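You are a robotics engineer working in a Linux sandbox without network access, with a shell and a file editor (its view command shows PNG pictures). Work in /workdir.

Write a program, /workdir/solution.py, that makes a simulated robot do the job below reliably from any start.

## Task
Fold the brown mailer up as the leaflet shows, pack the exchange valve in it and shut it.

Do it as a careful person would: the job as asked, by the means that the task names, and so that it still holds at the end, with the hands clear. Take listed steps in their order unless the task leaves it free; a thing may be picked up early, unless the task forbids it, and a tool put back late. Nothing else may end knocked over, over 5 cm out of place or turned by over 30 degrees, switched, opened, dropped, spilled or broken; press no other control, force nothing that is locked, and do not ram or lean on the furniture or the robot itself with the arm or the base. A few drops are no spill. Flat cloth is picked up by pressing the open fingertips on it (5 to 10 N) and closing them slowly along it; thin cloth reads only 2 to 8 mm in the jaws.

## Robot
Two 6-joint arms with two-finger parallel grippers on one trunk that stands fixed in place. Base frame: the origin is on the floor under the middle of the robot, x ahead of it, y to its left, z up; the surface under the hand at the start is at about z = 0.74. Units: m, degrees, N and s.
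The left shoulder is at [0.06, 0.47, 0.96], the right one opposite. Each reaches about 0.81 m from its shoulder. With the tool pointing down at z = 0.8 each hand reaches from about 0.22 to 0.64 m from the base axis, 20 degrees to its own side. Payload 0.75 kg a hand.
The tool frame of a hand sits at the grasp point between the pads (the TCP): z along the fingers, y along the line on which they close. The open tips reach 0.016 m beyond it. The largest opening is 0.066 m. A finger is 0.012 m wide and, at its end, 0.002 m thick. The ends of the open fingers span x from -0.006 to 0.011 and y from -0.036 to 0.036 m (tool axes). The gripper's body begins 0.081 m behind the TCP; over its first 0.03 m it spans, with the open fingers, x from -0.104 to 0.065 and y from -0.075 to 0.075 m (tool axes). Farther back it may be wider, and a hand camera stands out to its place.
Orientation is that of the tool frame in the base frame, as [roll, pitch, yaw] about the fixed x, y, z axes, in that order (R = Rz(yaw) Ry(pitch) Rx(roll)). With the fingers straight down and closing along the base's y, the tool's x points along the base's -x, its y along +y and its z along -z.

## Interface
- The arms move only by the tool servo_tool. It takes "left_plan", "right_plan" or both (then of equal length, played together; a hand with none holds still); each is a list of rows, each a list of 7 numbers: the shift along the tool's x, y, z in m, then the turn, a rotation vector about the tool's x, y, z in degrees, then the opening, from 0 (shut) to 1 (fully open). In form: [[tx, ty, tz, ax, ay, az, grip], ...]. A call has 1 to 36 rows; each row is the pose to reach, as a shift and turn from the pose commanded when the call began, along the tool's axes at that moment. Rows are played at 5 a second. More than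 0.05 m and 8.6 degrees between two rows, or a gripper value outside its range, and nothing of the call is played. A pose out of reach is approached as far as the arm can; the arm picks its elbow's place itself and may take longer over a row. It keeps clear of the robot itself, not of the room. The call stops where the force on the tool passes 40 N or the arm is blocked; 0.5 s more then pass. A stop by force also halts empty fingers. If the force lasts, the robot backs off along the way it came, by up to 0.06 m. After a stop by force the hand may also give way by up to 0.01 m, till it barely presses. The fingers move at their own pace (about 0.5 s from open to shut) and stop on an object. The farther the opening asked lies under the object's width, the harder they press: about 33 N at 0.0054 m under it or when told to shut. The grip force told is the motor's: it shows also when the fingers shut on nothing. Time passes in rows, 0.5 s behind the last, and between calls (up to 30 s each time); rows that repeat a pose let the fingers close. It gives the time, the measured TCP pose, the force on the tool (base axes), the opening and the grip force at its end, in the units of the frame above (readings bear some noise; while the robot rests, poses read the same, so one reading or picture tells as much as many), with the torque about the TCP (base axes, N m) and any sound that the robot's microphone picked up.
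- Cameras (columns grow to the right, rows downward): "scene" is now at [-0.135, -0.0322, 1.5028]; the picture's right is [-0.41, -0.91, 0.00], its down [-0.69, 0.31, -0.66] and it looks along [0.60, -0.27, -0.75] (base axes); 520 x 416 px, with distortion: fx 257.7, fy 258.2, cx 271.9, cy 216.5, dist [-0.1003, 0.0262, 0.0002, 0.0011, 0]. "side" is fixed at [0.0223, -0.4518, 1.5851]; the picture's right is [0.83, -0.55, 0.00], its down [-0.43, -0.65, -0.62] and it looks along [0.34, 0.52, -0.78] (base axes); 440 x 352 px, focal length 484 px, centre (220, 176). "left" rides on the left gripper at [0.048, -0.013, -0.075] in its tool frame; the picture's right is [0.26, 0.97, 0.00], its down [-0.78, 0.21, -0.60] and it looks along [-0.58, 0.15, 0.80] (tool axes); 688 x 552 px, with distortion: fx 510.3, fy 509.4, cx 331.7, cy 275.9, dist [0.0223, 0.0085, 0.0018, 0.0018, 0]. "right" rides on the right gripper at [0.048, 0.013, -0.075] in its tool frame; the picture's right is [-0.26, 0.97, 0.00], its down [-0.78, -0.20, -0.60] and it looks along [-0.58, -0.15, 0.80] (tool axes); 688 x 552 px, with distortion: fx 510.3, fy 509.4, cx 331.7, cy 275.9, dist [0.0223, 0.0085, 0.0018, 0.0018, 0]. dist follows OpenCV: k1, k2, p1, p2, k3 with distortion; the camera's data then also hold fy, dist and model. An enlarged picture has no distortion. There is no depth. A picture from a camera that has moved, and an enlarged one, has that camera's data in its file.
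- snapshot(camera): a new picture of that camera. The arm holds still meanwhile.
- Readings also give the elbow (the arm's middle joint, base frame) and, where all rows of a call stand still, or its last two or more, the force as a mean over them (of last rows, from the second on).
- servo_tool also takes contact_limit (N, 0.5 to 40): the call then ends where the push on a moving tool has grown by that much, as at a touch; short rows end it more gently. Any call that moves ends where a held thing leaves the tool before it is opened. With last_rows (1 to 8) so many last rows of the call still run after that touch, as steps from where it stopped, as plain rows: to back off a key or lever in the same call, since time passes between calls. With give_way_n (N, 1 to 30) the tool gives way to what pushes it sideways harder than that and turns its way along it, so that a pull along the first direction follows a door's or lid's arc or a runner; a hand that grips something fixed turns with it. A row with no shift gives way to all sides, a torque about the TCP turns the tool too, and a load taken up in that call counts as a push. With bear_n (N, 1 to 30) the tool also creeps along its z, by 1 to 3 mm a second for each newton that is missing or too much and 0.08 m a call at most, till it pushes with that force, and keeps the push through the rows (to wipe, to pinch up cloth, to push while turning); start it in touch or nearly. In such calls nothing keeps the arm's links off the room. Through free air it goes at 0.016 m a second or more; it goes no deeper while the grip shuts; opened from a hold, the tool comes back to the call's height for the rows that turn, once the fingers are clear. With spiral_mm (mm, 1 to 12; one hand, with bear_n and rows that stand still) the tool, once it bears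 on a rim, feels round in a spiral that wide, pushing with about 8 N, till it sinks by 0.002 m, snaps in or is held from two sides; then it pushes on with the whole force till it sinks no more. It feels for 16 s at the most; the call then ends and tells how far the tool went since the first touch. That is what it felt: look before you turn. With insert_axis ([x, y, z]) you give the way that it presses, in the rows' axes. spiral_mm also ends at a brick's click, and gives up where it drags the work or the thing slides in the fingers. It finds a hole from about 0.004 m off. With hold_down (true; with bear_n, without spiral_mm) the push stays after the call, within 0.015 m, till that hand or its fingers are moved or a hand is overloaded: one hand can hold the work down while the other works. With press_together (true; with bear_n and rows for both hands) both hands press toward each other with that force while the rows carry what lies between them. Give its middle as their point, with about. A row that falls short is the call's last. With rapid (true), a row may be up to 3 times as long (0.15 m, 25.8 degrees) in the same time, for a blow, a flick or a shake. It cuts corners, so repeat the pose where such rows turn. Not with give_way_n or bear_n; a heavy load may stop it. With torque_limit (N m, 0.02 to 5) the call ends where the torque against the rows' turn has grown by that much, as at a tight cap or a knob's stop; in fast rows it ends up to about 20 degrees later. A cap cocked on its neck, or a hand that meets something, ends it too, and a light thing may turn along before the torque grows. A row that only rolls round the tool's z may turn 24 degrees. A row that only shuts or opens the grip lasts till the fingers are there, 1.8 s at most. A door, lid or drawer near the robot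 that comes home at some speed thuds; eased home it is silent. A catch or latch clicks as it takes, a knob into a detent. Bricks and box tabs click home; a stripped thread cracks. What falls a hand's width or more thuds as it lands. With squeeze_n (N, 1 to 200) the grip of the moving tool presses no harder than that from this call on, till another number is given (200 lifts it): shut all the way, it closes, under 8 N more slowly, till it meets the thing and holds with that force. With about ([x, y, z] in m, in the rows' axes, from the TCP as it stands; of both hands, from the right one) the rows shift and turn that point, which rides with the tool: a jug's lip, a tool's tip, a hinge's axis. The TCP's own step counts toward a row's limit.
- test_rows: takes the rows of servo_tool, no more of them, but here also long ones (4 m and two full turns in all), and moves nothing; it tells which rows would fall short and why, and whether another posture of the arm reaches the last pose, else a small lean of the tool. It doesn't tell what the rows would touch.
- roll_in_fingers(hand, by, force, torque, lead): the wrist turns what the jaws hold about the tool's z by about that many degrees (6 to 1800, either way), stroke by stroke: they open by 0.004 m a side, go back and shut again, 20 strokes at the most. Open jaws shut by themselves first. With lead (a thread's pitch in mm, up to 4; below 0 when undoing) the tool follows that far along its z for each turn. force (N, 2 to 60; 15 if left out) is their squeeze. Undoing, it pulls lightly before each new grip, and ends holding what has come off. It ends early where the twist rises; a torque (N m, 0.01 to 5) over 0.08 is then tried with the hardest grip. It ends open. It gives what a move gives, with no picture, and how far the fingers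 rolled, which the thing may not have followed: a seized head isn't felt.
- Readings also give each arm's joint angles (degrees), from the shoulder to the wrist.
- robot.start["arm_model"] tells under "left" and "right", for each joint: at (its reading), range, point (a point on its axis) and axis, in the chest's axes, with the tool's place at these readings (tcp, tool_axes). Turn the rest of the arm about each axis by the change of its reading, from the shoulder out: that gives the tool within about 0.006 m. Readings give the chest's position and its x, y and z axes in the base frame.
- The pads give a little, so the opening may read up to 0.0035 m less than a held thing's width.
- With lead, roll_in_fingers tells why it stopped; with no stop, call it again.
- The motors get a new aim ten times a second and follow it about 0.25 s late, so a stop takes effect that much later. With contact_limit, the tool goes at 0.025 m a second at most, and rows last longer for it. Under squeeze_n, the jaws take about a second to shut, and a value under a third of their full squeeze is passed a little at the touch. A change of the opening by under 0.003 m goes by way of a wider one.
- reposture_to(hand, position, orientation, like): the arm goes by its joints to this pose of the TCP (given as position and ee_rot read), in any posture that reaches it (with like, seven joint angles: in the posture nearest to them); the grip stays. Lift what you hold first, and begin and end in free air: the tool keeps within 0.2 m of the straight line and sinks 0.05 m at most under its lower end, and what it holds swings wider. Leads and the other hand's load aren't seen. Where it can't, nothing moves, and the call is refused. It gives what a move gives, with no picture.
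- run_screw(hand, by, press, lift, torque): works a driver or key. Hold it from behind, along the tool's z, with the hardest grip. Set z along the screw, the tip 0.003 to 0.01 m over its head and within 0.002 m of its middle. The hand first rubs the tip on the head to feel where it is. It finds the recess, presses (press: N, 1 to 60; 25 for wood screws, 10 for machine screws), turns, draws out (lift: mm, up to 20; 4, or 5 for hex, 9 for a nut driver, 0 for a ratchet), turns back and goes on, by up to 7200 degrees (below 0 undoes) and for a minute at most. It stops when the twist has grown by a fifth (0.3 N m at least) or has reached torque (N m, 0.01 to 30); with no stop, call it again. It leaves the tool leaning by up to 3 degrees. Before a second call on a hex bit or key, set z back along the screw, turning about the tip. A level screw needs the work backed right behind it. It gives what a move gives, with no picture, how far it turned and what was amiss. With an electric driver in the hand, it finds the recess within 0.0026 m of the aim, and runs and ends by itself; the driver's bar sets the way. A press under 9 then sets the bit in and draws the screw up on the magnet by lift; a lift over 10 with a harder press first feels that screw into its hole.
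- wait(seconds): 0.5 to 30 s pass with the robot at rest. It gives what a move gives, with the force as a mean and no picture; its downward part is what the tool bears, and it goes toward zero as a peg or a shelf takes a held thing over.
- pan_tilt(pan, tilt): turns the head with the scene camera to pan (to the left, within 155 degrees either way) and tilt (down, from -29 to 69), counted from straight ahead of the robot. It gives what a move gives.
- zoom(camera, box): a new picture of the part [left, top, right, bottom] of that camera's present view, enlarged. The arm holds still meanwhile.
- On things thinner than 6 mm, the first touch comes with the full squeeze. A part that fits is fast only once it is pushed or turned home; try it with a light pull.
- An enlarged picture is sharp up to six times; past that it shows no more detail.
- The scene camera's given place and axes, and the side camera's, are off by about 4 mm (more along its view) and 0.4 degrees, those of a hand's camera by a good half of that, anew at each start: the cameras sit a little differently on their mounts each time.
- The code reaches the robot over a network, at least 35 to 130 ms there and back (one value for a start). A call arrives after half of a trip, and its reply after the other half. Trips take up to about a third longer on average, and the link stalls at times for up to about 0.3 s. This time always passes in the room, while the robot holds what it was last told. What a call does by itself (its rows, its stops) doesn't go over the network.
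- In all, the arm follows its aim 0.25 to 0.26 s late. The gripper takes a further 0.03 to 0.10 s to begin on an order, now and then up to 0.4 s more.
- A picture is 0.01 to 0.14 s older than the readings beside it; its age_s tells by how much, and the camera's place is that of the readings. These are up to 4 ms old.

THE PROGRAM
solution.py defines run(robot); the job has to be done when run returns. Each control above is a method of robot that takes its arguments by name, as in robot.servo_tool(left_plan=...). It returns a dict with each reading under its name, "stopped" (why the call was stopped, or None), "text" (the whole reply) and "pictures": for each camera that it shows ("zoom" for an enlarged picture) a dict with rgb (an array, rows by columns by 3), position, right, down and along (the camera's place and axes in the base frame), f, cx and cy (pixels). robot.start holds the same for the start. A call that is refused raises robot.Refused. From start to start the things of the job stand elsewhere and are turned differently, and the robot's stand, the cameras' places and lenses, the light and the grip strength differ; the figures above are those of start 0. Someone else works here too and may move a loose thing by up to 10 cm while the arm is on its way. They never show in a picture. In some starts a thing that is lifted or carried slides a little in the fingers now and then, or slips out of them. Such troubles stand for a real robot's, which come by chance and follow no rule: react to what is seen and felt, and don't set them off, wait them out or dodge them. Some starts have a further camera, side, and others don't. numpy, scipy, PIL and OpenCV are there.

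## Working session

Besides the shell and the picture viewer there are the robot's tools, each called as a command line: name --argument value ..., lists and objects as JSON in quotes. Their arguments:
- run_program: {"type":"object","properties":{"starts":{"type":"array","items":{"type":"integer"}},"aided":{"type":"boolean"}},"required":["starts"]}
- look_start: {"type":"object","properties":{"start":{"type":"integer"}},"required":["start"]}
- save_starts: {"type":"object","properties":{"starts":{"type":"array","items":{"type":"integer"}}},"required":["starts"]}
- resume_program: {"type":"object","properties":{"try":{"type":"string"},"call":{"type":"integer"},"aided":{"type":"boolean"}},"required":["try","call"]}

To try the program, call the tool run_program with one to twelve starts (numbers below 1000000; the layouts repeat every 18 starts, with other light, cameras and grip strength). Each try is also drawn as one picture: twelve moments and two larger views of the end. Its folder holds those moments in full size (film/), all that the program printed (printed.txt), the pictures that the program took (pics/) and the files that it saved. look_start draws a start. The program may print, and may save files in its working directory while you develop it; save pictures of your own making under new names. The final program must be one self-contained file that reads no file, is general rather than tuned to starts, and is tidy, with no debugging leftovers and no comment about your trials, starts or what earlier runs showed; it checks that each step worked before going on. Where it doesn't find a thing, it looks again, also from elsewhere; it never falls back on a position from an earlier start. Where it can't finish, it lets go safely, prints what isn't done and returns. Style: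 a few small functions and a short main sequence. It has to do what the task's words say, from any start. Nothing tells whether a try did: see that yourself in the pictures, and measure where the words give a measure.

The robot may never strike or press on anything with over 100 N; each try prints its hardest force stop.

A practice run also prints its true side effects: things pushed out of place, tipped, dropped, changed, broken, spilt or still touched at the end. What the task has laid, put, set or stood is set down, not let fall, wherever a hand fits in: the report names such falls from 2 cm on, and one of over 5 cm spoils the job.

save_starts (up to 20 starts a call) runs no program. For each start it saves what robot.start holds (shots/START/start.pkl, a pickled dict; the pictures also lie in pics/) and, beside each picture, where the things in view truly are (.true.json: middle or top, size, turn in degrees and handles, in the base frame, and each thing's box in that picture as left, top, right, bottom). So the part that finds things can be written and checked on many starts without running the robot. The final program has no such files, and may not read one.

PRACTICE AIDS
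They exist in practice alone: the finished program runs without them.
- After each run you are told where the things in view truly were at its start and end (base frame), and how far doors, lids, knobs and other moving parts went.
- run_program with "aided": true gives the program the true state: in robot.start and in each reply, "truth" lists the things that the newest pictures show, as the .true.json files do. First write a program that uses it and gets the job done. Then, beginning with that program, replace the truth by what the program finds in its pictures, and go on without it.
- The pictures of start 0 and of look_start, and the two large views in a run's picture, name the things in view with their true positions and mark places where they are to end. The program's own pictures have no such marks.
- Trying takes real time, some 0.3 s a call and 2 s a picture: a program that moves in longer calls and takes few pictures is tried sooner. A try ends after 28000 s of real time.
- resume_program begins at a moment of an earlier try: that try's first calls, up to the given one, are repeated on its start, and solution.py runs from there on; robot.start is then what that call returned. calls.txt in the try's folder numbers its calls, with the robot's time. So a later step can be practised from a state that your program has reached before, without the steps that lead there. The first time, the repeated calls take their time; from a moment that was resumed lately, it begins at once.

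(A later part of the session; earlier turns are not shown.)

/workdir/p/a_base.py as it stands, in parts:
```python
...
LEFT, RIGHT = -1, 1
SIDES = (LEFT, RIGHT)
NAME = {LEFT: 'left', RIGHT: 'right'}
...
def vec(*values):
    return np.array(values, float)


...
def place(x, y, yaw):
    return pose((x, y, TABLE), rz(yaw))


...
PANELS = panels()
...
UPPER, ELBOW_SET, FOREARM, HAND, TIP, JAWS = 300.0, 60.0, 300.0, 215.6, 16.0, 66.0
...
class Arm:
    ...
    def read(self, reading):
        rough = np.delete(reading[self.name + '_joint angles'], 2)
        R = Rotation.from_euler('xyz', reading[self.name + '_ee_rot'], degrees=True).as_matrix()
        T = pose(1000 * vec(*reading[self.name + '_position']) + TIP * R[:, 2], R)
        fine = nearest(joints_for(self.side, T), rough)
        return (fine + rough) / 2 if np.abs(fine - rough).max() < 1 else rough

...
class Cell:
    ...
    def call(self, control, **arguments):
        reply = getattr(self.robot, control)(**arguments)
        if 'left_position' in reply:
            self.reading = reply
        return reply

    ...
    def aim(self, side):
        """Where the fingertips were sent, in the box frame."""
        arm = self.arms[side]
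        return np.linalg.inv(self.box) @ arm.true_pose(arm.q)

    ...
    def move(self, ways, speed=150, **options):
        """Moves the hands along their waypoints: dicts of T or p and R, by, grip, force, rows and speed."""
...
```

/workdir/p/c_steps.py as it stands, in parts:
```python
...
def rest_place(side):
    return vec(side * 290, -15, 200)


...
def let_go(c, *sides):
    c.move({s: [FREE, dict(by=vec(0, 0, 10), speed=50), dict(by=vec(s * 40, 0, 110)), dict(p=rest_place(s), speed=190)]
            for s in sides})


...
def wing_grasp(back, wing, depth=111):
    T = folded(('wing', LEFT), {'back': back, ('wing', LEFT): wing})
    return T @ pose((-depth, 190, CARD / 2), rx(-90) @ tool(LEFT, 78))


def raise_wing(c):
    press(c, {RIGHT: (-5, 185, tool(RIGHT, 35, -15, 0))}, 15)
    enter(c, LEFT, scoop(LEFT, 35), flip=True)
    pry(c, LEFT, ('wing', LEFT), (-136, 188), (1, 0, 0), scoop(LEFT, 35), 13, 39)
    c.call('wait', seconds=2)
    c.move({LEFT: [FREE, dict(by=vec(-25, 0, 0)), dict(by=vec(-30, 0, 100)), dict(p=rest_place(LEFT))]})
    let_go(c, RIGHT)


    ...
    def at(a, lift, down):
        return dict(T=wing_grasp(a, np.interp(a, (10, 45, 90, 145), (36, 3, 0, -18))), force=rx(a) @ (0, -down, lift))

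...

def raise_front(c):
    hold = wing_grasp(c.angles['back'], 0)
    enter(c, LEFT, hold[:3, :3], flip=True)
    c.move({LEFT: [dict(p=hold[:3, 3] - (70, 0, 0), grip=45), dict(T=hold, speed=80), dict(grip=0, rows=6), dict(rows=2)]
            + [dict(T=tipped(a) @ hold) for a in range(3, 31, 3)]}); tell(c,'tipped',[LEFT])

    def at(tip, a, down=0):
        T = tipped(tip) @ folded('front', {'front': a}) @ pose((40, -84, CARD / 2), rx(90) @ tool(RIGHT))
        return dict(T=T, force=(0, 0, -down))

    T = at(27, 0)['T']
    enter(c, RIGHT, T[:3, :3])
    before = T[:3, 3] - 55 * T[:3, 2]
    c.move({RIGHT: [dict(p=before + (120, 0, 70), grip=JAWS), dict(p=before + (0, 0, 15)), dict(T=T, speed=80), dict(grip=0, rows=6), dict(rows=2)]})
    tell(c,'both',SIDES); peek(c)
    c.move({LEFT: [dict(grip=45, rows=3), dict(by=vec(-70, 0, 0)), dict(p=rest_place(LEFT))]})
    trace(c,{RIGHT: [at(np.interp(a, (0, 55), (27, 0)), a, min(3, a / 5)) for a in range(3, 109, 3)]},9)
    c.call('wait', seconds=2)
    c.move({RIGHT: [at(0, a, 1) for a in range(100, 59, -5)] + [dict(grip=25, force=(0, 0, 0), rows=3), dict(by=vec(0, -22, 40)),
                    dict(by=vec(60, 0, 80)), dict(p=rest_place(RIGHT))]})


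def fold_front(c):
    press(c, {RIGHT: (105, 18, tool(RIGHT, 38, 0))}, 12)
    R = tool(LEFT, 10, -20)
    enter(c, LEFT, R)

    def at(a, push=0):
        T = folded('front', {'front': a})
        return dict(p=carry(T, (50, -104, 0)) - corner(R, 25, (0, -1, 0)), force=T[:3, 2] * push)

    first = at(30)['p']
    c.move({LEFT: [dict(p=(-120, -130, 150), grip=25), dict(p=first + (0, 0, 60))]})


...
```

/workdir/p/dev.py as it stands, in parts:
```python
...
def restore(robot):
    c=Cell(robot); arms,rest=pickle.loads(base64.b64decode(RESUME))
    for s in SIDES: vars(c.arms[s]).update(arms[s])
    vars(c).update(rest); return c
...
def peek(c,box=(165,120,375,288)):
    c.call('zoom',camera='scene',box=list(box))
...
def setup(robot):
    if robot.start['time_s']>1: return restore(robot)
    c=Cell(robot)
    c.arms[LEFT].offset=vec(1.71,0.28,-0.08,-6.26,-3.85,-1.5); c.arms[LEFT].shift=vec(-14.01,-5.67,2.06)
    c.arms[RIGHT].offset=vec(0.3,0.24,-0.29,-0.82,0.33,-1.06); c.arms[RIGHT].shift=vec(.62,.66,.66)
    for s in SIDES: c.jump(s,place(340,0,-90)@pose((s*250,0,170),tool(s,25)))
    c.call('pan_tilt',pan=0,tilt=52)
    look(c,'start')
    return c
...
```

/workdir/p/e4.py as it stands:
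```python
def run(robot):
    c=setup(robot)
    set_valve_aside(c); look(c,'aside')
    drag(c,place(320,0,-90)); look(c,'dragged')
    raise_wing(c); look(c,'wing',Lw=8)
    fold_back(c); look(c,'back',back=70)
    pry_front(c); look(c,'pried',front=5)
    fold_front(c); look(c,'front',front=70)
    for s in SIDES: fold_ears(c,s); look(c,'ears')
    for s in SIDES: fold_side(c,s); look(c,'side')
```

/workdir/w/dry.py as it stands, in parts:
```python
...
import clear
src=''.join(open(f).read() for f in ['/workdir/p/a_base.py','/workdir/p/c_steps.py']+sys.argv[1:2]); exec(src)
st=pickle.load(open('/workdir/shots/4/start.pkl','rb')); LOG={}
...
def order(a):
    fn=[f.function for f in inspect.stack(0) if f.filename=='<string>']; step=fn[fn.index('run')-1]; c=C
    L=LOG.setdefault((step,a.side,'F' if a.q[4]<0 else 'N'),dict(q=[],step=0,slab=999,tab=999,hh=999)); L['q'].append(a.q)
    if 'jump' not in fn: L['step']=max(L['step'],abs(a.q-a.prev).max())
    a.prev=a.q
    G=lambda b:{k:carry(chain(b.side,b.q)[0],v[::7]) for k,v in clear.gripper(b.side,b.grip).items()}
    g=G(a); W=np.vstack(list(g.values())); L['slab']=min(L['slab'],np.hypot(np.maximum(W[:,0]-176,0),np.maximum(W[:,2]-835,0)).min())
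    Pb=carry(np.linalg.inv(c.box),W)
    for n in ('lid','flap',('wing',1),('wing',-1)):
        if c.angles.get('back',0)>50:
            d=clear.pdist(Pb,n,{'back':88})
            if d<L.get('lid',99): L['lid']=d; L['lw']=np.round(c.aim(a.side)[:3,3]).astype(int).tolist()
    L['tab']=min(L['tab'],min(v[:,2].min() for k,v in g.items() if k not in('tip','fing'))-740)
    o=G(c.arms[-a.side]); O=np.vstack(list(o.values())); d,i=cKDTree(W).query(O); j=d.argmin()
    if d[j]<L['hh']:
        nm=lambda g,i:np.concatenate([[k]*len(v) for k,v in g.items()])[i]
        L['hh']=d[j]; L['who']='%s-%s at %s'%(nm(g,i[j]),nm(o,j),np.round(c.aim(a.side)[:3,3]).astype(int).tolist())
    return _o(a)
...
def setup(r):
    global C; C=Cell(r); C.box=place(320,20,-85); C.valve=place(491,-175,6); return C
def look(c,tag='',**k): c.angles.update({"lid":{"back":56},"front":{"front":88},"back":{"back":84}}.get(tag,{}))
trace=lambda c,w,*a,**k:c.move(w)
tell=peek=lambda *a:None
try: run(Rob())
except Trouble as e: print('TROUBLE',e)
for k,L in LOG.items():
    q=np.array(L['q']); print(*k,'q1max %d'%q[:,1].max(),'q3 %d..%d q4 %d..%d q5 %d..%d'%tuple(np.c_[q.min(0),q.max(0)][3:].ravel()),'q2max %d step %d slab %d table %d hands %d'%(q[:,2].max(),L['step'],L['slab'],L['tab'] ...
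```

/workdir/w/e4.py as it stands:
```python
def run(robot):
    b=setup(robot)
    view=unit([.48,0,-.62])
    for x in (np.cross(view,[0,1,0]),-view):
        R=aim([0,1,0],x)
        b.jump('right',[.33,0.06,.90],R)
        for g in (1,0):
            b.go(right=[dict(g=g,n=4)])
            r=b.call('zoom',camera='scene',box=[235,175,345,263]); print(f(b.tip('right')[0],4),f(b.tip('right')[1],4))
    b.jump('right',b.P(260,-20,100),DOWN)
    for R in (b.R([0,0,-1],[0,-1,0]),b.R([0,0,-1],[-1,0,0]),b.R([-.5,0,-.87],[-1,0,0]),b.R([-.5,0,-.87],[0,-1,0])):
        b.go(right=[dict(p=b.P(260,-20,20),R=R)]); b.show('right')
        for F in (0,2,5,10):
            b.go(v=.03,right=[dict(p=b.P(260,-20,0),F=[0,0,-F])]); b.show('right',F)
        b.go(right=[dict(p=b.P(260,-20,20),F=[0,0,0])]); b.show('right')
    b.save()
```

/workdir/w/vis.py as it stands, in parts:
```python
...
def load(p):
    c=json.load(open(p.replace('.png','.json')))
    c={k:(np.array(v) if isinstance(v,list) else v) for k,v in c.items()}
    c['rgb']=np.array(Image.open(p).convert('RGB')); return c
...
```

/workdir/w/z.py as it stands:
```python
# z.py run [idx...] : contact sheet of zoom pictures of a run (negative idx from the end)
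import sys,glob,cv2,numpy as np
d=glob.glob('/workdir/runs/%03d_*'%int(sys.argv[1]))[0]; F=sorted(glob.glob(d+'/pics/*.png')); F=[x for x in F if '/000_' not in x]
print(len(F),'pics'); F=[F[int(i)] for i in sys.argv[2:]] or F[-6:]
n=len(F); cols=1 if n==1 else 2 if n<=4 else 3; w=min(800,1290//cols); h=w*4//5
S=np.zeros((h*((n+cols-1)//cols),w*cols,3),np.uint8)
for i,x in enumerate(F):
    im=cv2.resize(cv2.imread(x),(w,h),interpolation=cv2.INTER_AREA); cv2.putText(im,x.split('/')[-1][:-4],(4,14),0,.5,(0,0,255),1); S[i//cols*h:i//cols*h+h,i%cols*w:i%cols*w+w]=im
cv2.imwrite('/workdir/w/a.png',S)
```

View /workdir/w/leaf.png

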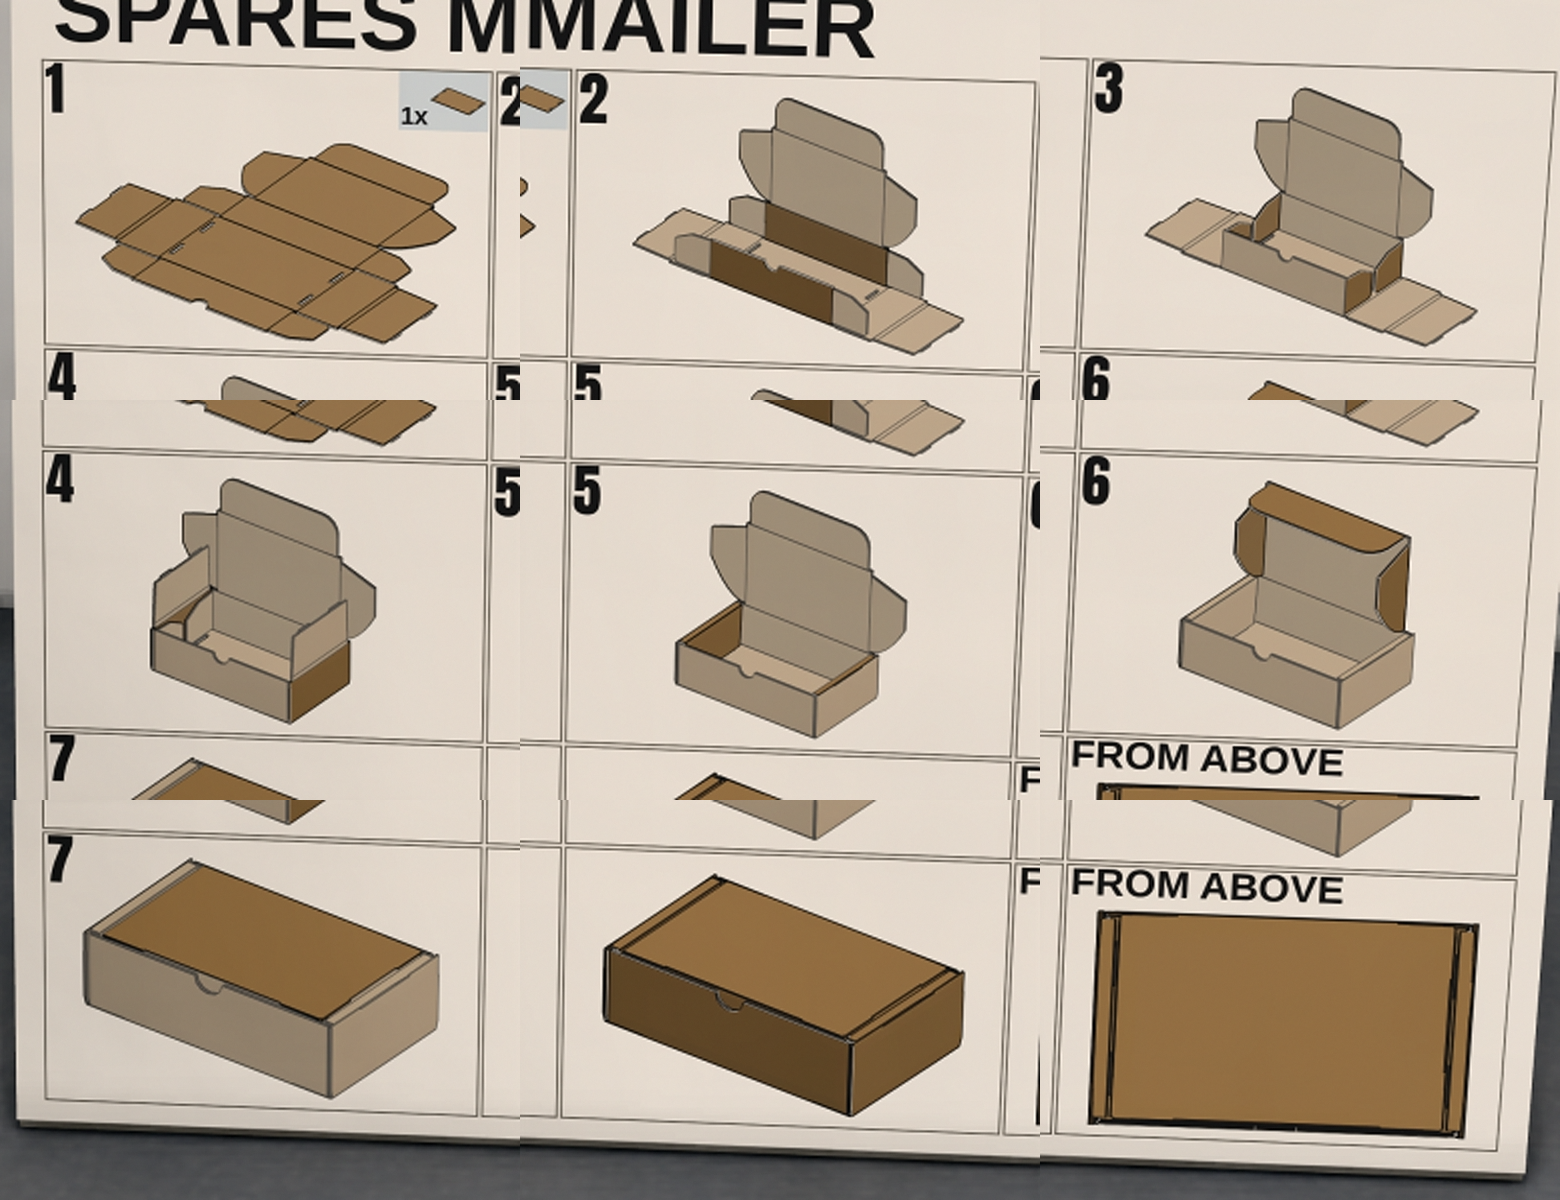

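```bash
cd /workdir; python - <<'E'
s=open('p/c_steps.py').read()
old="""    c.move({LEFT: [dict(p=(-120, -130, 150), grip=25), dict(p=first + (0, 0, 60))]})
"""
new="""    c.move({LEFT: [dict(p=(-120, -130, 150), grip=25), dict(p=first + (0, 0, 60)), dict(p=first, speed=80)]
            + [at(a, 3.5 * (a > 45)) for a in range(35, 156, 6)]}); tell(c,'over',SIDES); peek(c)
    c.call('wait', seconds=8)
    c.move({LEFT: [at(a) for a in range(145, 69, -15)]
            + [dict(by=vec(0, -10, 45)), dict(p=(-150, -110, 150)), dict(p=rest_place(LEFT))]})
    let_go(c, RIGHT)
"""
assert old in s
open('p/c_steps.py','w').write(s.replace(old,new))
s=open('p/e4.py').read().replace('pry_front','raise_front'); open('p/e4.py','w').write(s)
E
cat > p/e5.py <<'E'
def run(robot):
    c=setup(robot)
    raise_front(c); look(c,'pried',front=30)
    fold_front(c); look(c,'front',front=70)
E
python w/dry.py p/e4.py
```

```text
set_valve_aside 1 N q1max 54 q3 0..27 q4 60..84 q5 -86..28 q2max 121 step 7 slab 158 table 99 hands 219  
drag -1 N q1max 29 q3 27..56 q4 19..58 q5 -92..-68 q2max 135 step 7 slab 52 table 68 hands 103  
drag 1 N q1max 32 q3 27..49 q4 23..60 q5 -89..-71 q2max 128 step 6 slab 69 table 68 hands 103  
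raise_wing 1 N q1max 55 q3 31..46 q4 28..44 q5 -107..-76 q2max 141 step 11 slab 149 table 46 hands 57  
raise_wing -1 F q1max 48 q3 -140..-133 q4 -58..-44 q5 -8..6 q2max 132 step 7 slab 156 table 42 hands 57  
fold_back 1 N q1max 52 q3 16..27 q4 27..59 q5 -103..-58 q2max 130 step 8 slab 49 table 66 hands 84  
fold_back -1 F q1max 60 q3 -124..-69 q4 -84..-56 q5 -42..160 q2max 130 step 9 slab 85 table 3 hands 86  
raise_front -1 F q1max 61 q3 -105..-85 q4 -90..-69 q5 44..94 q2max 120 step 9 slab 186 table 56 hands 239  LID 0 [-111, 73, 132]
raise_front 1 N q1max 58 q3 -101..13 q4 41..83 q5 -44..47 q2max 142 step 8 slab 0 table 40 hands 215  LID 5 [40, -51, 25]
fold_front 1 N q1max 42 q3 43..61 q4 36..63 q5 -107..-93 q2max 113 step 4 slab 186 table 49 hands 309  LID 8 [98, 18, 18]
fold_front -1 N q1max 57 q3 -20..0 q4 38..54 q5 -64..-11 q2max 121 step 9 slab 49 table 82 hands 17 rail-mount at [58, -32, 49] 
fold_ears 1 N q1max 49 q3 21..156 q4 30..70 q5 -166..-75 q2max 126 step 11 slab 97 table 38 hands 98  LID 9 [96, -20, 34]
fold_ears -1 N q1max 49 q3 21..156 q4 30..70 q5 -166..-75 q2max 126 step 11 slab 94 table 38 hands 101  LID 7 [-120, 0, 17]
fold_side 1 N q1max 44 q3 31..39 q4 32..62 q5 -163..-137 q2max 111 step 5 slab 102 table 44 hands 174  
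fold_side -1 F q1max 46 q3 -168..-93 q4 -76..-36 q5 -61..40 q2max 121 step 14 slab 96 table 7 hands 18 rail-rail at [-92, -38, 22] 
fold_side -1 N q1max 44 q3 31..39 q4 32..62 q5 -163..-137 q2max 111 step 5 slab 101 table 44 hands 175  
fold_side 1 F q1max 46 q3 -168..-93 q4 -76..-36 q5 -61..40 q2max 121 step 14 slab 96 table 7 hands 22 rail-rail at [92, -38, 22] 
```

```bash
cd /workdir; python - <<'E'
s=open('p/c_steps.py').read()
old="""    before = T[:3, 3] - 55 * T[:3, 2]
    c.move({RIGHT: [dict(p=before + (120, 0, 70), grip=JAWS), dict(p=before + (0, 0, 15)), dict(T=T, speed=80), dict(grip=0, rows=6), dict(rows=2)]})
"""
new="""    c.move({RIGHT: [dict(p=T[:3, 3] + (190, 10, 70), grip=JAWS), dict(p=T[:3, 3] + (150, 0, 0)), dict(T=T), dict(grip=0, rows=6), dict(rows=2)]})
"""
assert old in s
open('p/c_steps.py','w').write(s.replace(old,new))
E
python w/dry.py p/e4.py | grep front; ./mk p/e5.py 31 40
```

```text
raise_front -1 F q1max 61 q3 -105..-85 q4 -90..-69 q5 44..94 q2max 120 step 9 slab 186 table 56 hands 239  LID 0 [-111, 73, 132]
raise_front 1 N q1max 58 q3 -101..13 q4 41..83 q5 -44..69 q2max 142 step 8 slab 28 table 40 hands 215  LID 5 [40, -51, 25]
fold_front 1 N q1max 42 q3 43..61 q4 36..63 q5 -107..-93 q2max 113 step 4 slab 186 table 49 hands 309  LID 8 [98, 18, 18]
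fold_front -1 N q1max 57 q3 -20..0 q4 38..54 q5 -64..-11 q2max 121 step 9 slab 49 table 82 hands 17 rail-mount at [58, -32, 49] 
```

resume_program --try "031_start4" --call 40 --aided true

```text
start 4: the program crashed; ended at 119 s after 1 calls; force stops 0; side effects: none; picture: runs/033_start4/film.png
truly, at the start (base frame, m): brown mailer middle [0.32, 0.021, 0.741], turned -83.0 degrees; exchange valve middle [0.491, -0.175, 0.763], turned 6.0 degrees; brown mailer inside top [0.324, 0.021, 0.743], turned -83.0 degrees; brown mailer right wall top middle [0.339, -0.138, 0.741], turned to 0.0 degrees (shut 90.0, open 0.0); brown mailer right inner wall middle [0.342, -0.17, 0.741], turned to 0.0 degrees (shut 90.0, open 0.0); brown mailer right outer wall middle [0.335, -0.106, 0.741], turned to -0.0 degrees (shut 90.0, open 0.0); brown mailer right front ear middle [0.248, -0.109, 0.741], turned to -0.0 degrees (shut 90.0, open 0.0); brown mailer left outer wall middle [0.306, 0.148, 0.741], turned to -0.0 degrees (shut 90.0, open 0.0); brown mailer left back ear middle [0.393, 0.151, 0.741], turned to 0.0 degrees (shut 90.0, open 0.0); brown mailer left wall top middle [0.302, 0.18, 0.741], turned to 0.0 degrees (shut 90.0, open 0.0); brown mailer right back ear middle [0.42, -0.09, 0.741], turned to 0.0 degrees (shut 90.0, open 0.0); brown mailer left inner wall middle [0.299, 0.211, 0.741], turned to 0.0 degrees (shut 90.0, open 0.0); brown mailer left front ear middle [0.221, 0.131, 0.741], turned to -0.0 degrees (shut 90.0, open 0.0); brown mailer back wall middle [0.408, 0.031, 0.741], turned to -0.0 degrees (shut 90.0, open 0.0); brown mailer front wall middle [0.233, 0.011, 0.741], turned to 0.0 degrees (shut 90.0, open 0.0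); brown mailer left lid wing middle [0.483, 0.148, 0.741], turned to 0.0 degrees (shut 90.0, open 0.0)
truly, at the end (base frame, m): brown mailer middle [0.412, 0.004, 0.741], turned -97.0 degrees; exchange valve middle [0.578, -0.278, 0.763], turned -91.0 degrees; brown mailer inside top [0.416, 0.004, 0.743], turned -97.0 degrees; brown mailer right lid wing middle [0.471, -0.112, 0.857], turned to 0.1 degrees (shut 90.0, open 0.0); brown mailer left inner wall middle [0.435, 0.194, 0.743], turned to 0.0 degrees (shut 90.0, open 0.0); brown mailer left lid wing middle [0.497, 0.103, 0.857], turned to 1.9 degrees (shut 90.0, open 0.0); brown mailer right inner wall middle [0.388, -0.186, 0.742], turned to -0.1 degrees (shut 90.0, open 0.0); brown mailer left wall top middle [0.431, 0.163, 0.742], turned to 1.1 degrees (shut 90.0, open 0.0); brown mailer right wall top middle [0.392, -0.154, 0.742], turned to 0.1 degrees (shut 90.0, open 0.0); brown mailer right back ear middle [0.459, -0.124, 0.769], turned to -1.5 degrees (shut 90.0, open 0.0); brown mailer left outer wall middle [0.427, 0.131, 0.742], turned to 0.8 degrees (shut 90.0, open 0.0); brown mailer left back ear middle [0.489, 0.117, 0.769], turned to -0.7 degrees (shut 90.0, open 0.0); brown mailer left front ear middle [0.34, 0.135, 0.742], turned to 1.3 degrees (shut 90.0, open 0.0); brown mailer right outer wall middle [0.396, -0.122, 0.742], turned to 0.0 degrees (shut 90.0, open 0.0); brown mailer right front ear middle [0.311, -0.105, 0.742], turned to -0.0 degrees (shut 90.0, open 0.0); brown mailer tuck flap middle [0.495, -0.006, 0.938], turned to 0.1 degrees (shut 90.0, open 0.0)
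truly, parts that move: brown mailer right wall top turns from 90 (shut) to 0 (open) degrees: 0 at the start, 0 to 0.2 on the way, 0.1 at the end; brown mailer right inner wall turns from 90 (shut) to 0 (open) degrees: 0 at the start, -0.1 to 0 on the way, -0.1 at the end; brown mailer right outer wall turns from 90 (shut) to 0 (open) degrees: -0 at the start, -0 to 0.1 on the way, 0 at the end; brown mailer right front ear turns from 90 (shut) to 0 (open) degrees: -0 at the start, -0 to -0 on the way, -0 at the end; brown mailer left outer wall turns from 90 (shut) to 0 (open) degrees: -0 at the start, -0 to 0.8 on the way, 0.8 at the end; brown mailer left back ear turns from 90 (shut) to 0 (open) degrees: 0 at the start, -14.9 to 0.1 on the way, -0.7 at the end; brown mailer left wall top turns from 90 (shut) to 0 (open) degrees: 0 at the start, 0 to 1.1 on the way, 1.1 at the end; brown mailer right back ear turns from 90 (shut) to 0 (open) degrees: 0 at the start, -1.5 to 0 on the way, -1.5 at the end
Traceback (most recent call last):
  File "solution.py", line 589, in run
    raise_front(c); look(c,'pried',front=30)
    ~~~~~~~~~~~^^^
  File "solution.py", line 490, in raise_front
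    c.move({LEFT: [dict(p=hold[:3, 3] - (70, 0, 0), grip=45), dict(T=hold, speed=80), dict(grip=0, rows=6), dict(rows=2)]
    ~~~~~~^^^^^^^^^^^^^^^^^^^^^^^^^^^^^^^^^^^^^^^^^^^^^^^^^^^^^^^^^^^^^^^^^^^^^^^^^^^^^^^^^^^^^^^^^^^^^^^^^^^^^^^^^^^^^^^
  File "solution.py", line 282, in move
    goal = arm.order()
  File "solution.py", line 207, in order
    raise Trouble(f'a joint of the {self.name} arm would reach its end')
<run_path>.Trouble: a joint of the left arm would reach its end
```

```bash
cd /workdir; python - <<'E'
s=open('p/c_steps.py').read()
s=s.replace("for a in range(3, 31, 3)]}); tell(c,'tipped'","for a in range(3, 19, 3)]}); tell(c,'tipped'")
s=s.replace("T = at(27, 0)['T']","T = at(15, 21)['T']")
s=s.replace("[at(np.interp(a, (0, 55), (27, 0)), a, min(3, a / 5)) for a in range(3, 109, 3)]","[at(np.interp(a, (21, 60), (15, 0)), a, 3) for a in range(24, 109, 3)]")
s=s.replace("hold = wing_grasp(c.angles['back'], 0)","hold = wing_grasp(c.angles['back'], 12)")
open('p/c_steps.py','w').write(s)
E
python w/dry.py p/e4.py | grep front; ./mk p/e5.py 31 40
```

```text
raise_front -1 F q1max 45 q3 -98..-71 q4 -76..-59 q5 40..72 q2max 130 step 5 slab 171 table 93 hands 209  LID 0 [-110, 68, 132]
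raise_front 1 N q1max 58 q3 -95..13 q4 36..83 q5 -44..64 q2max 139 step 8 slab 31 table 38 hands 209  LID 5 [40, -51, 25]
fold_front 1 N q1max 42 q3 43..61 q4 36..63 q5 -107..-93 q2max 113 step 4 slab 186 table 49 hands 309  LID 8 [98, 18, 18]
fold_front -1 N q1max 57 q3 -20..0 q4 38..54 q5 -64..-11 q2max 121 step 9 slab 49 table 82 hands 17 rail-mount at [58, -32, 49] 
```

resume_program --try "031_start4" --call 40 --aided true

```text
start 4: the program crashed; ended at 119 s after 1 calls; force stops 0; side effects: none; picture: runs/034_start4/film.png
truly, at the start (base frame, m): brown mailer middle [0.32, 0.021, 0.741], turned -83.0 degrees; exchange valve middle [0.491, -0.175, 0.763], turned 6.0 degrees; brown mailer inside top [0.324, 0.021, 0.743], turned -83.0 degrees; brown mailer right wall top middle [0.339, -0.138, 0.741], turned to 0.0 degrees (shut 90.0, open 0.0); brown mailer right inner wall middle [0.342, -0.17, 0.741], turned to 0.0 degrees (shut 90.0, open 0.0); brown mailer right outer wall middle [0.335, -0.106, 0.741], turned to -0.0 degrees (shut 90.0, open 0.0); brown mailer right front ear middle [0.248, -0.109, 0.741], turned to -0.0 degrees (shut 90.0, open 0.0); brown mailer left outer wall middle [0.306, 0.148, 0.741], turned to -0.0 degrees (shut 90.0, open 0.0); brown mailer left back ear middle [0.393, 0.151, 0.741], turned to 0.0 degrees (shut 90.0, open 0.0); brown mailer left wall top middle [0.302, 0.18, 0.741], turned to 0.0 degrees (shut 90.0, open 0.0); brown mailer right back ear middle [0.42, -0.09, 0.741], turned to 0.0 degrees (shut 90.0, open 0.0); brown mailer left inner wall middle [0.299, 0.211, 0.741], turned to 0.0 degrees (shut 90.0, open 0.0); brown mailer left front ear middle [0.221, 0.131, 0.741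], turned to -0.0 degrees (shut 90.0, open 0.0); brown mailer back wall middle [0.408, 0.031, 0.741], turned to -0.0 degrees (shut 90.0, open 0.0); brown mailer front wall middle [0.233, 0.011, 0.741], turned to 0.0 degrees (shut 90.0, open 0.0); brown mailer left lid wing middle [0.483, 0.148, 0.741], turned to 0.0 degrees (shut 90.0, open 0.0)
truly, at the end (base frame, m): brown mailer middle [0.412, 0.004, 0.741], turned -97.0 degrees; exchange valve middle [0.578, -0.278, 0.763], turned -91.0 degrees; brown mailer inside top [0.416, 0.004, 0.743], turned -97.0 degrees; brown mailer right lid wing middle [0.471, -0.112, 0.857], turned to 0.1 degrees (shut 90.0, open 0.0); brown mailer left inner wall middle [0.435, 0.194, 0.743], turned to 0.0 degrees (shut 90.0, open 0.0); brown mailer left lid wing middle [0.497, 0.103, 0.857], turned to 1.9 degrees (shut 90.0, open 0.0); brown mailer right inner wall middle [0.388, -0.186, 0.742], turned to -0.1 degrees (shut 90.0, open 0.0); brown mailer left wall top middle [0.431, 0.163, 0.742], turned to 1.1 degrees (shut 90.0, open 0.0); brown mailer right wall top middle [0.392, -0.154, 0.742], turned to 0.1 degrees (shut 90.0, open 0.0); brown mailer right back ear middle [0.459, -0.124, 0.769], turned to -1.5 degrees (shut 90.0, open 0.0); brown mailer left outer wall middle [0.427, 0.131, 0.742], turned to 0.8 degrees (shut 90.0, open 0.0); brown mailer left back ear middle [0.489, 0.117, 0.769], turned to -0.7 degrees (shut 90.0, open 0.0); brown mailer left front ear middle [0.34, 0.135, 0.742], turned to 1.3 degrees (shut 90.0, open 0.0); brown mailer right outer wall middle [0.396, -0.122, 0.742], turned to 0.0 degrees (shut 90.0, open 0.0); brown mailer right front ear middle [0.311, -0.105, 0.742], turned to -0.0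 degrees (shut 90.0, open 0.0); brown mailer tuck flap middle [0.495, -0.006, 0.938], turned to 0.1 degrees (shut 90.0, open 0.0)
truly, parts that move: brown mailer right wall top turns from 90 (shut) to 0 (open) degrees: 0 at the start, 0 to 0.1 on the way, 0.1 at the end; brown mailer right inner wall turns from 90 (shut) to 0 (open) degrees: 0 at the start, -0.1 to 0 on the way, -0.1 at the end; brown mailer right outer wall turns from 90 (shut) to 0 (open) degrees: -0 at the start, -0 to -0 on the way, 0 at the end; brown mailer right front ear turns from 90 (shut) to 0 (open) degrees: -0 at the start, -0 to -0 on the way, -0 at the end; brown mailer left outer wall turns from 90 (shut) to 0 (open) degrees: -0 at the start, -0 to 0.8 on the way, 0.8 at the end; brown mailer left back ear turns from 90 (shut) to 0 (open) degrees: 0 at the start, -0.7 to 0 on the way, -0.7 at the end; brown mailer left wall top turns from 90 (shut) to 0 (open) degrees: 0 at the start, 0 to 1.1 on the way, 1.1 at the end; brown mailer right back ear turns from 90 (shut) to 0 (open) degrees: 0 at the start, -1.5 to 0 on the way, -1.5 at the end
Traceback (most recent call last):
  File "solution.py", line 589, in run
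    raise_front(c); look(c,'pried',front=30)
    ~~~~~~~~~~~^^^
  File "solution.py", line 490, in raise_front
    c.move({LEFT: [dict(p=hold[:3, 3] - (70, 0, 0), grip=45), dict(T=hold, speed=80), dict(grip=0, rows=6), dict(rows=2)]
    ~~~~~~^^^^^^^^^^^^^^^^^^^^^^^^^^^^^^^^^^^^^^^^^^^^^^^^^^^^^^^^^^^^^^^^^^^^^^^^^^^^^^^^^^^^^^^^^^^^^^^^^^^^^^^^^^^^^^^
  File "solution.py", line 282, in move
    goal = arm.order()
  File "solution.py", line 207, in order
    raise Trouble(f'a joint of the {self.name} arm would reach its end')
<run_path>.Trouble: a joint of the left arm would reach its end
```

```bash
cd /workdir; python - <<'E'
s=open('w/dry.py').read()
s=s.replace("src=''.join(open(f).read() for f in ['/workdir/p/a_base.py','/workdir/p/c_steps.py']+sys.argv[1:2]); exec(src)",
"import glob\nsrc=''.join(open(f).read() for f in ['/workdir/p/a_base.py','/workdir/p/c_steps.py']+sys.argv[1:2]); exec(src)")
s=s.replace("C.valve=place(491,-175,6); return C","""C.valve=place(491,-175,6)
    if sys.argv[2:]:
        arms,rest=pickle.loads(pickle.load(open(glob.glob('/workdir/runs/%03d_*'%int(sys.argv[2]))[0]+'/states.pkl','rb'))[int(sys.argv[3])])
        for s in SIDES: vars(C.arms[s]).update(arms[s])
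        vars(C).update(rest)
        if 'truth' in rest:
            D={}; exec(open('/workdir/p/dev.py').read().replace('Cell.call=call_',''),dict(globals()),D)
            t=rest['truth']; m=t['brown mailer']; C.box=place(1000*m['centre'][0],1000*m['centre'][1],m['yaw'])
    return C""")
s=s.replace("except Trouble as e: print('TROUBLE',e)","except Trouble as e: print('TROUBLE',e,[np.round(a.q) for a in C.arms.values()])")
s=s.replace("            D={}; exec(open('/workdir/p/dev.py').read().replace('Cell.call=call_',''),dict(globals()),D)\n","")
open('w/dry.py','w').write(s)
E
python w/dry.py p/e5.py 31 40; python - <<'E'
import pickle,numpy as np
S=pickle.load(open('/workdir/runs/031_start4/states.pkl','rb')); a,r=pickle.loads(S[40]); print(r['box'],r['angles'])
E
```

```text
TROUBLE a joint of the left arm would reach its end [array([   4.,   75.,   39., -100.,  -94.,  158.]), array([  14.,    2.,  112.,   28.,   59., -103.])]
raise_front -1 F q1max 74 q3 -107..-100 q4 -95..-92 q5 140..157 q2max 93 step 13 slab 294 table 29 hands 543  
[[ 2.22044605e-16  1.00000000e+00  0.00000000e+00  4.20000000e+02]
 [-1.00000000e+00  2.22044605e-16 -0.00000000e+00  0.00000000e+00]
 [-0.00000000e+00  0.00000000e+00  1.00000000e+00  7.40000000e+02]
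 [ 0.00000000e+00  0.00000000e+00  0.00000000e+00  1.00000000e+00]] {'front': 0.0, 'back': -0.0, 'lid': 0.0, 'flap': 0.1, ('front ear', -1): 0.0, ('back ear', -1): 0.1, ('outer', -1): 0.0, ('top', -1): 0.2, ('inner', -1): -0.0, ('wing', -1): 12.7, ('front ear', 1): 0.0, ('back ear', 1): 0.0, ('outer', 1): 0.0, ('top', 1): 0.2, ('inner', 1): -0.0, ('wing', 1): 0.1}
```

```bash
cd /workdir; python - <<'E'
s=open('p/dev.py').read()
s=s.replace("    if robot.start['time_s']>1: return restore(robot)","    if robot.start['time_s']>1:\n        c=restore(robot); look(c,'resumed'); return c")
open('p/dev.py','w').write(s)
s=open('w/dry.py').read()
s=s.replace("m['yaw'])\n","m['yaw'])\n            C.angles={k:t[n]['now'] for k in PANELS for n in ['%s'%({'front':'front wall','back':'back wall','flap':'tuck flap'}.get(k,k) if isinstance(k,str) else NAME[k[1]]+' '+{'outer':'outer wall','top':'wall top','inner':'inner wall','wing':'lid wing'}.get(k[0],k[0]))] if n in t}\n")
open('w/dry.py','w').write(s)
s=open('p/c_steps.py').read()
s=s.replace("hold = wing_grasp(c.angles['back'], 12)","hold = wing_grasp(c.angles['back'], 5)")
open('p/c_steps.py','w').write(s)
E
python w/dry.py p/e5.py 31 40;./mk p/e5.py 31 40
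```

```text
raise_front -1 F q1max 58 q3 -101..-83 q4 -86..-67 q5 52..87 q2max 108 step 7 slab 241 table 89 hands 262  
raise_front 1 N q1max 56 q3 -79..16 q4 47..79 q5 -36..61 q2max 139 step 8 slab 0 table 37 hands 235  LID 5 [40, -51, 25]
fold_front 1 N q1max 38 q3 46..72 q4 28..54 q5 -109..-88 q2max 126 step 5 slab 156 table 49 hands 325  LID 11 [98, 18, 18]
fold_front -1 N q1max 53 q3 -12..13 q4 38..51 q5 -79..-18 q2max 120 step 7 slab 56 table 86 hands 5 mount-mount at [58, -8, 28] 
```

resume_program --try "031_start4" --call 40 --aided true

```text
start 4: the program crashed; ended at 153 s after 14 calls; force stops 0; side effects: none; picture: runs/035_start4/film.png
truly, at the start (base frame, m): brown mailer middle [0.32, 0.021, 0.741], turned -83.0 degrees; exchange valve middle [0.491, -0.175, 0.763], turned 6.0 degrees; brown mailer inside top [0.324, 0.021, 0.743], turned -83.0 degrees; brown mailer right wall top middle [0.339, -0.138, 0.741], turned to 0.0 degrees (shut 90.0, open 0.0); brown mailer right inner wall middle [0.342, -0.17, 0.741], turned to 0.0 degrees (shut 90.0, open 0.0); brown mailer right outer wall middle [0.335, -0.106, 0.741], turned to -0.0 degrees (shut 90.0, open 0.0); brown mailer right front ear middle [0.248, -0.109, 0.741], turned to -0.0 degrees (shut 90.0, open 0.0); brown mailer left outer wall middle [0.306, 0.148, 0.741], turned to -0.0 degrees (shut 90.0, open 0.0); brown mailer left back ear middle [0.393, 0.151, 0.741], turned to 0.0 degrees (shut 90.0, open 0.0); brown mailer left wall top middle [0.302, 0.18, 0.741], turned to 0.0 degrees (shut 90.0, open 0.0); brown mailer right back ear middle [0.42, -0.09, 0.741], turned to 0.0 degrees (shut 90.0, open 0.0); brown mailer left inner wall middle [0.299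, 0.211, 0.741], turned to 0.0 degrees (shut 90.0, open 0.0); brown mailer left front ear middle [0.221, 0.131, 0.741], turned to -0.0 degrees (shut 90.0, open 0.0); brown mailer back wall middle [0.408, 0.031, 0.741], turned to -0.0 degrees (shut 90.0, open 0.0); brown mailer front wall middle [0.233, 0.011, 0.741], turned to 0.0 degrees (shut 90.0, open 0.0); brown mailer left lid wing middle [0.483, 0.148, 0.741], turned to 0.0 degrees (shut 90.0, open 0.0)
truly, at the end (base frame, m): brown mailer middle [0.414, 0.005, 0.741], turned -97.0 degrees; exchange valve middle [0.578, -0.278, 0.763], turned -91.0 degrees; brown mailer inside top [0.418, 0.005, 0.743], turned -97.0 degrees; brown mailer left inner wall middle [0.437, 0.196, 0.743], turned to -0.0 degrees (shut 90.0, open 0.0); brown mailer right inner wall middle [0.39, -0.185, 0.742], turned to -0.1 degrees (shut 90.0, open 0.0); brown mailer right lid wing middle [0.501, -0.114, 0.85], turned to 0.1 degrees (shut 90.0, open 0.0); brown mailer left lid wing middle [0.527, 0.101, 0.85], turned to 0.9 degrees (shut 90.0, open 0.0); brown mailer left wall top middle [0.433, 0.164, 0.742], turned to 1.1 degrees (shut 90.0, open 0.0); brown mailer right wall top middle [0.394, -0.153, 0.742], turned to 0.1 degrees (shut 90.0, open 0.0); brown mailer right outer wall middle [0.398, -0.121, 0.742], turned to 0.2 degrees (shut 90.0, open 0.0); brown mailer left back ear middle [0.497, 0.117, 0.767], turned to -0.7 degrees (shut 90.0, open 0.0); brown mailer left outer wall middle [0.429, 0.132, 0.742], turned to 0.7 degrees (shut 90.0, open 0.0); brown mailer right back ear middle [0.468, -0.123, 0.767], turned to -1.5 degrees (shut 90.0, open 0.0); brown mailer right front ear middle [0.313, -0.104, 0.742],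 turned to -0.0 degrees (shut 90.0, open 0.0); brown mailer left front ear middle [0.342, 0.136, 0.742], turned to 1.3 degrees (shut 90.0, open 0.0); brown mailer tuck flap middle [0.544, -0.011, 0.926], turned to 0.1 degrees (shut 90.0, open 0.0)
truly, parts that move: brown mailer right wall top turns from 90 (shut) to 0 (open) degrees: 0 at the start, 0 to 0.1 on the way, 0.1 at the end; brown mailer right inner wall turns from 90 (shut) to 0 (open) degrees: 0 at the start, -0.1 to 0 on the way, -0.1 at the end; brown mailer right outer wall turns from 90 (shut) to 0 (open) degrees: -0 at the start, -0 to 0.2 on the way, 0.2 at the end; brown mailer right front ear turns from 90 (shut) to 0 (open) degrees: -0 at the start, -0.3 to -0 on the way, -0 at the end; brown mailer left outer wall turns from 90 (shut) to 0 (open) degrees: -0 at the start, -0 to 0.8 on the way, 0.7 at the end; brown mailer left back ear turns from 90 (shut) to 0 (open) degrees: 0 at the start, -0.7 to 0 on the way, -0.7 at the end; brown mailer left wall top turns from 90 (shut) to 0 (open) degrees: 0 at the start, 0 to 1.1 on the way, 1.1 at the end; brown mailer right back ear turns from 90 (shut) to 0 (open) degrees: 0 at the start, -1.5 to 0 on the way, -1.5 at the end
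41 resumed box [412.0, 4.0, -97.0] back~83 Lw=2
43 tipped box [413.0, 5.0, -97.0] tilt5 z0.747 back=70 Lw=5 |l err[0, -1, 0] F[-1, -5, 2] w2.0
45 both box [414.0, 5.0, -96.8] tilt4 z0.746 back=70 Lw=5 |l err[0, 0, 0] F[0, -4, 1] w2.0 |r err[1, 0, -1] F[2, 0, 2] w0.0
48 r9 box [414.0, 5.0, -97.0] back=69 Lw~5 |r err[2, -1, -3] F[0, -1, -2] w0.0
49 r18 box [414.0, 5.0, -97.0] back=69 Lw~5 |r err[2, -2, -4] F[5, -2, 1] w0.0
50 r27 box [414.0, 5.0, -97.0] back=69 Lw~5 |r err[3, 0, -4] F[5, -3, 0] w0.0
51 r36 box [414.0, 5.0, -97.0] back=69 Lw~5 |r err[3, -1, -4] F[4, -4, 1] w0.0
54 pried box [414.0, 5.0, -97.0] back~69
failed front
```

```bash
cd /workdir; python - <<'E'
s=open('p/c_steps.py').read()
s=s.replace("for a in range(3, 19, 3)]}); tell(c,'tipped'","for a in range(3, 31, 3)]}); tell(c,'tipped'")
old=s[s.index("    c.move({LEFT: [dict(grip=45, rows=3), dict(by=vec(-70, 0, 0)), dict(p=rest_place(LEFT))]})\n    trace"):s.index("    c.call('wait', seconds=2)\n    c.move({RIGHT: [at(0, a, 1)")]
new="""    trace(c,{RIGHT: [at(15 - k, 21 + 3 * k, 3) for k in range(1, 16)],
             LEFT: [dict(T=wing_grasp(c.angles['back'] - 30 + 2.8 * k, 5)) for k in range(1, 16)]},5)
    c.move({LEFT: [dict(T=wing_grasp(86, 5)), dict(grip=45, rows=3), dict(by=vec(-70, 0, 0)), dict(p=rest_place(LEFT))]})
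    trace(c,{RIGHT: [at(0, a, 3) for a in range(69, 109, 3)]},7)
"""
s=s.replace(old,new)
s=s.replace("T[:3, 3] + (190, 10, 70)","T[:3, 3] + (190, 25, 80)")
open('p/c_steps.py','w').write(s)
E
python w/dry.py p/e5.py 31 40;./mk p/e5.py 31 40; python w/z.py 35 -2
```

```text
raise_front -1 F q1max 68 q3 -99..-78 q4 -83..-65 q5 39..107 q2max 108 step 7 slab 239 table 67 hands 159  
raise_front 1 N q1max 56 q3 -79..16 q4 47..79 q5 -36..61 q2max 139 step 8 slab 0 table 37 hands 236  LID 5 [40, -51, 25]
fold_front 1 N q1max 38 q3 46..72 q4 28..54 q5 -109..-88 q2max 126 step 5 slab 156 table 49 hands 325  LID 11 [98, 18, 18]
fold_front -1 N q1max 53 q3 -12..13 q4 38..51 q5 -79..-18 q2max 120 step 7 slab 56 table 86 hands 5 mount-mount at [58, -8, 28] 
4 pics
```

View /workdir/w/a.png

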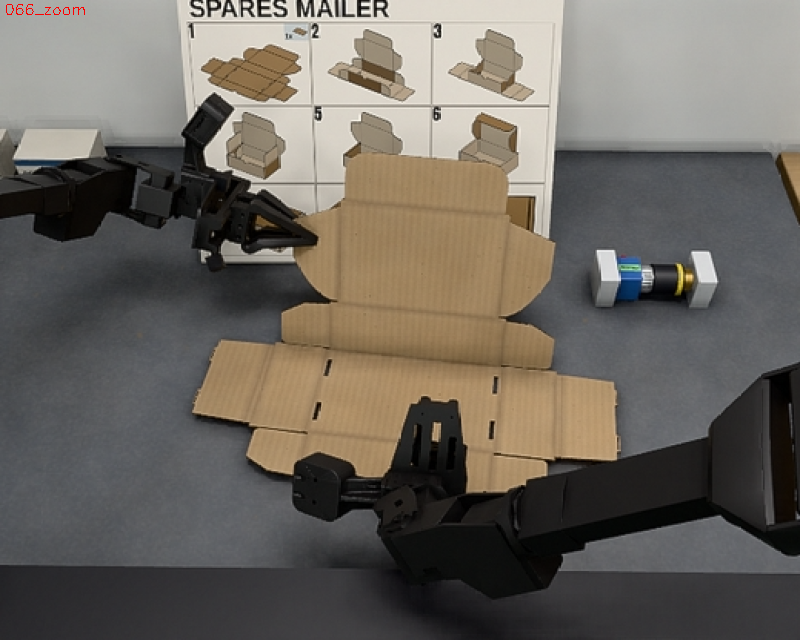

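```bash
cd /workdir; python - <<'E'
s=open('w/dry.py').read()
s=s.replace("L['slab']=min(L['slab'],np.hypot(np.maximum(W[:,0]-176,0),np.maximum(W[:,2]-835,0)).min())","d=np.hypot(np.maximum(W[:,0]-176,0),np.maximum(W[:,2]-835,0)).min()\n    if d<L['slab']: L['slab']=d; L['sw']=np.round(c.aim(a.side)[:3,3]).astype(int).tolist()")
s=s.replace("L['who'] if L['hh']<30 else '',","L['who'] if L['hh']<30 else '','SLAB %s'%L['sw'] if L['slab']<20 else '',")
open('w/dry.py','w').write(s)
E
python w/dry.py p/e5.py 31 40 | grep SLAB
```

```text
raise_front 1 N q1max 56 q3 -79..16 q4 47..79 q5 -36..61 q2max 139 step 8 slab 0 table 37 hands 236  SLAB [190, -75, 47] LID 5 [40, -51, 25]
```

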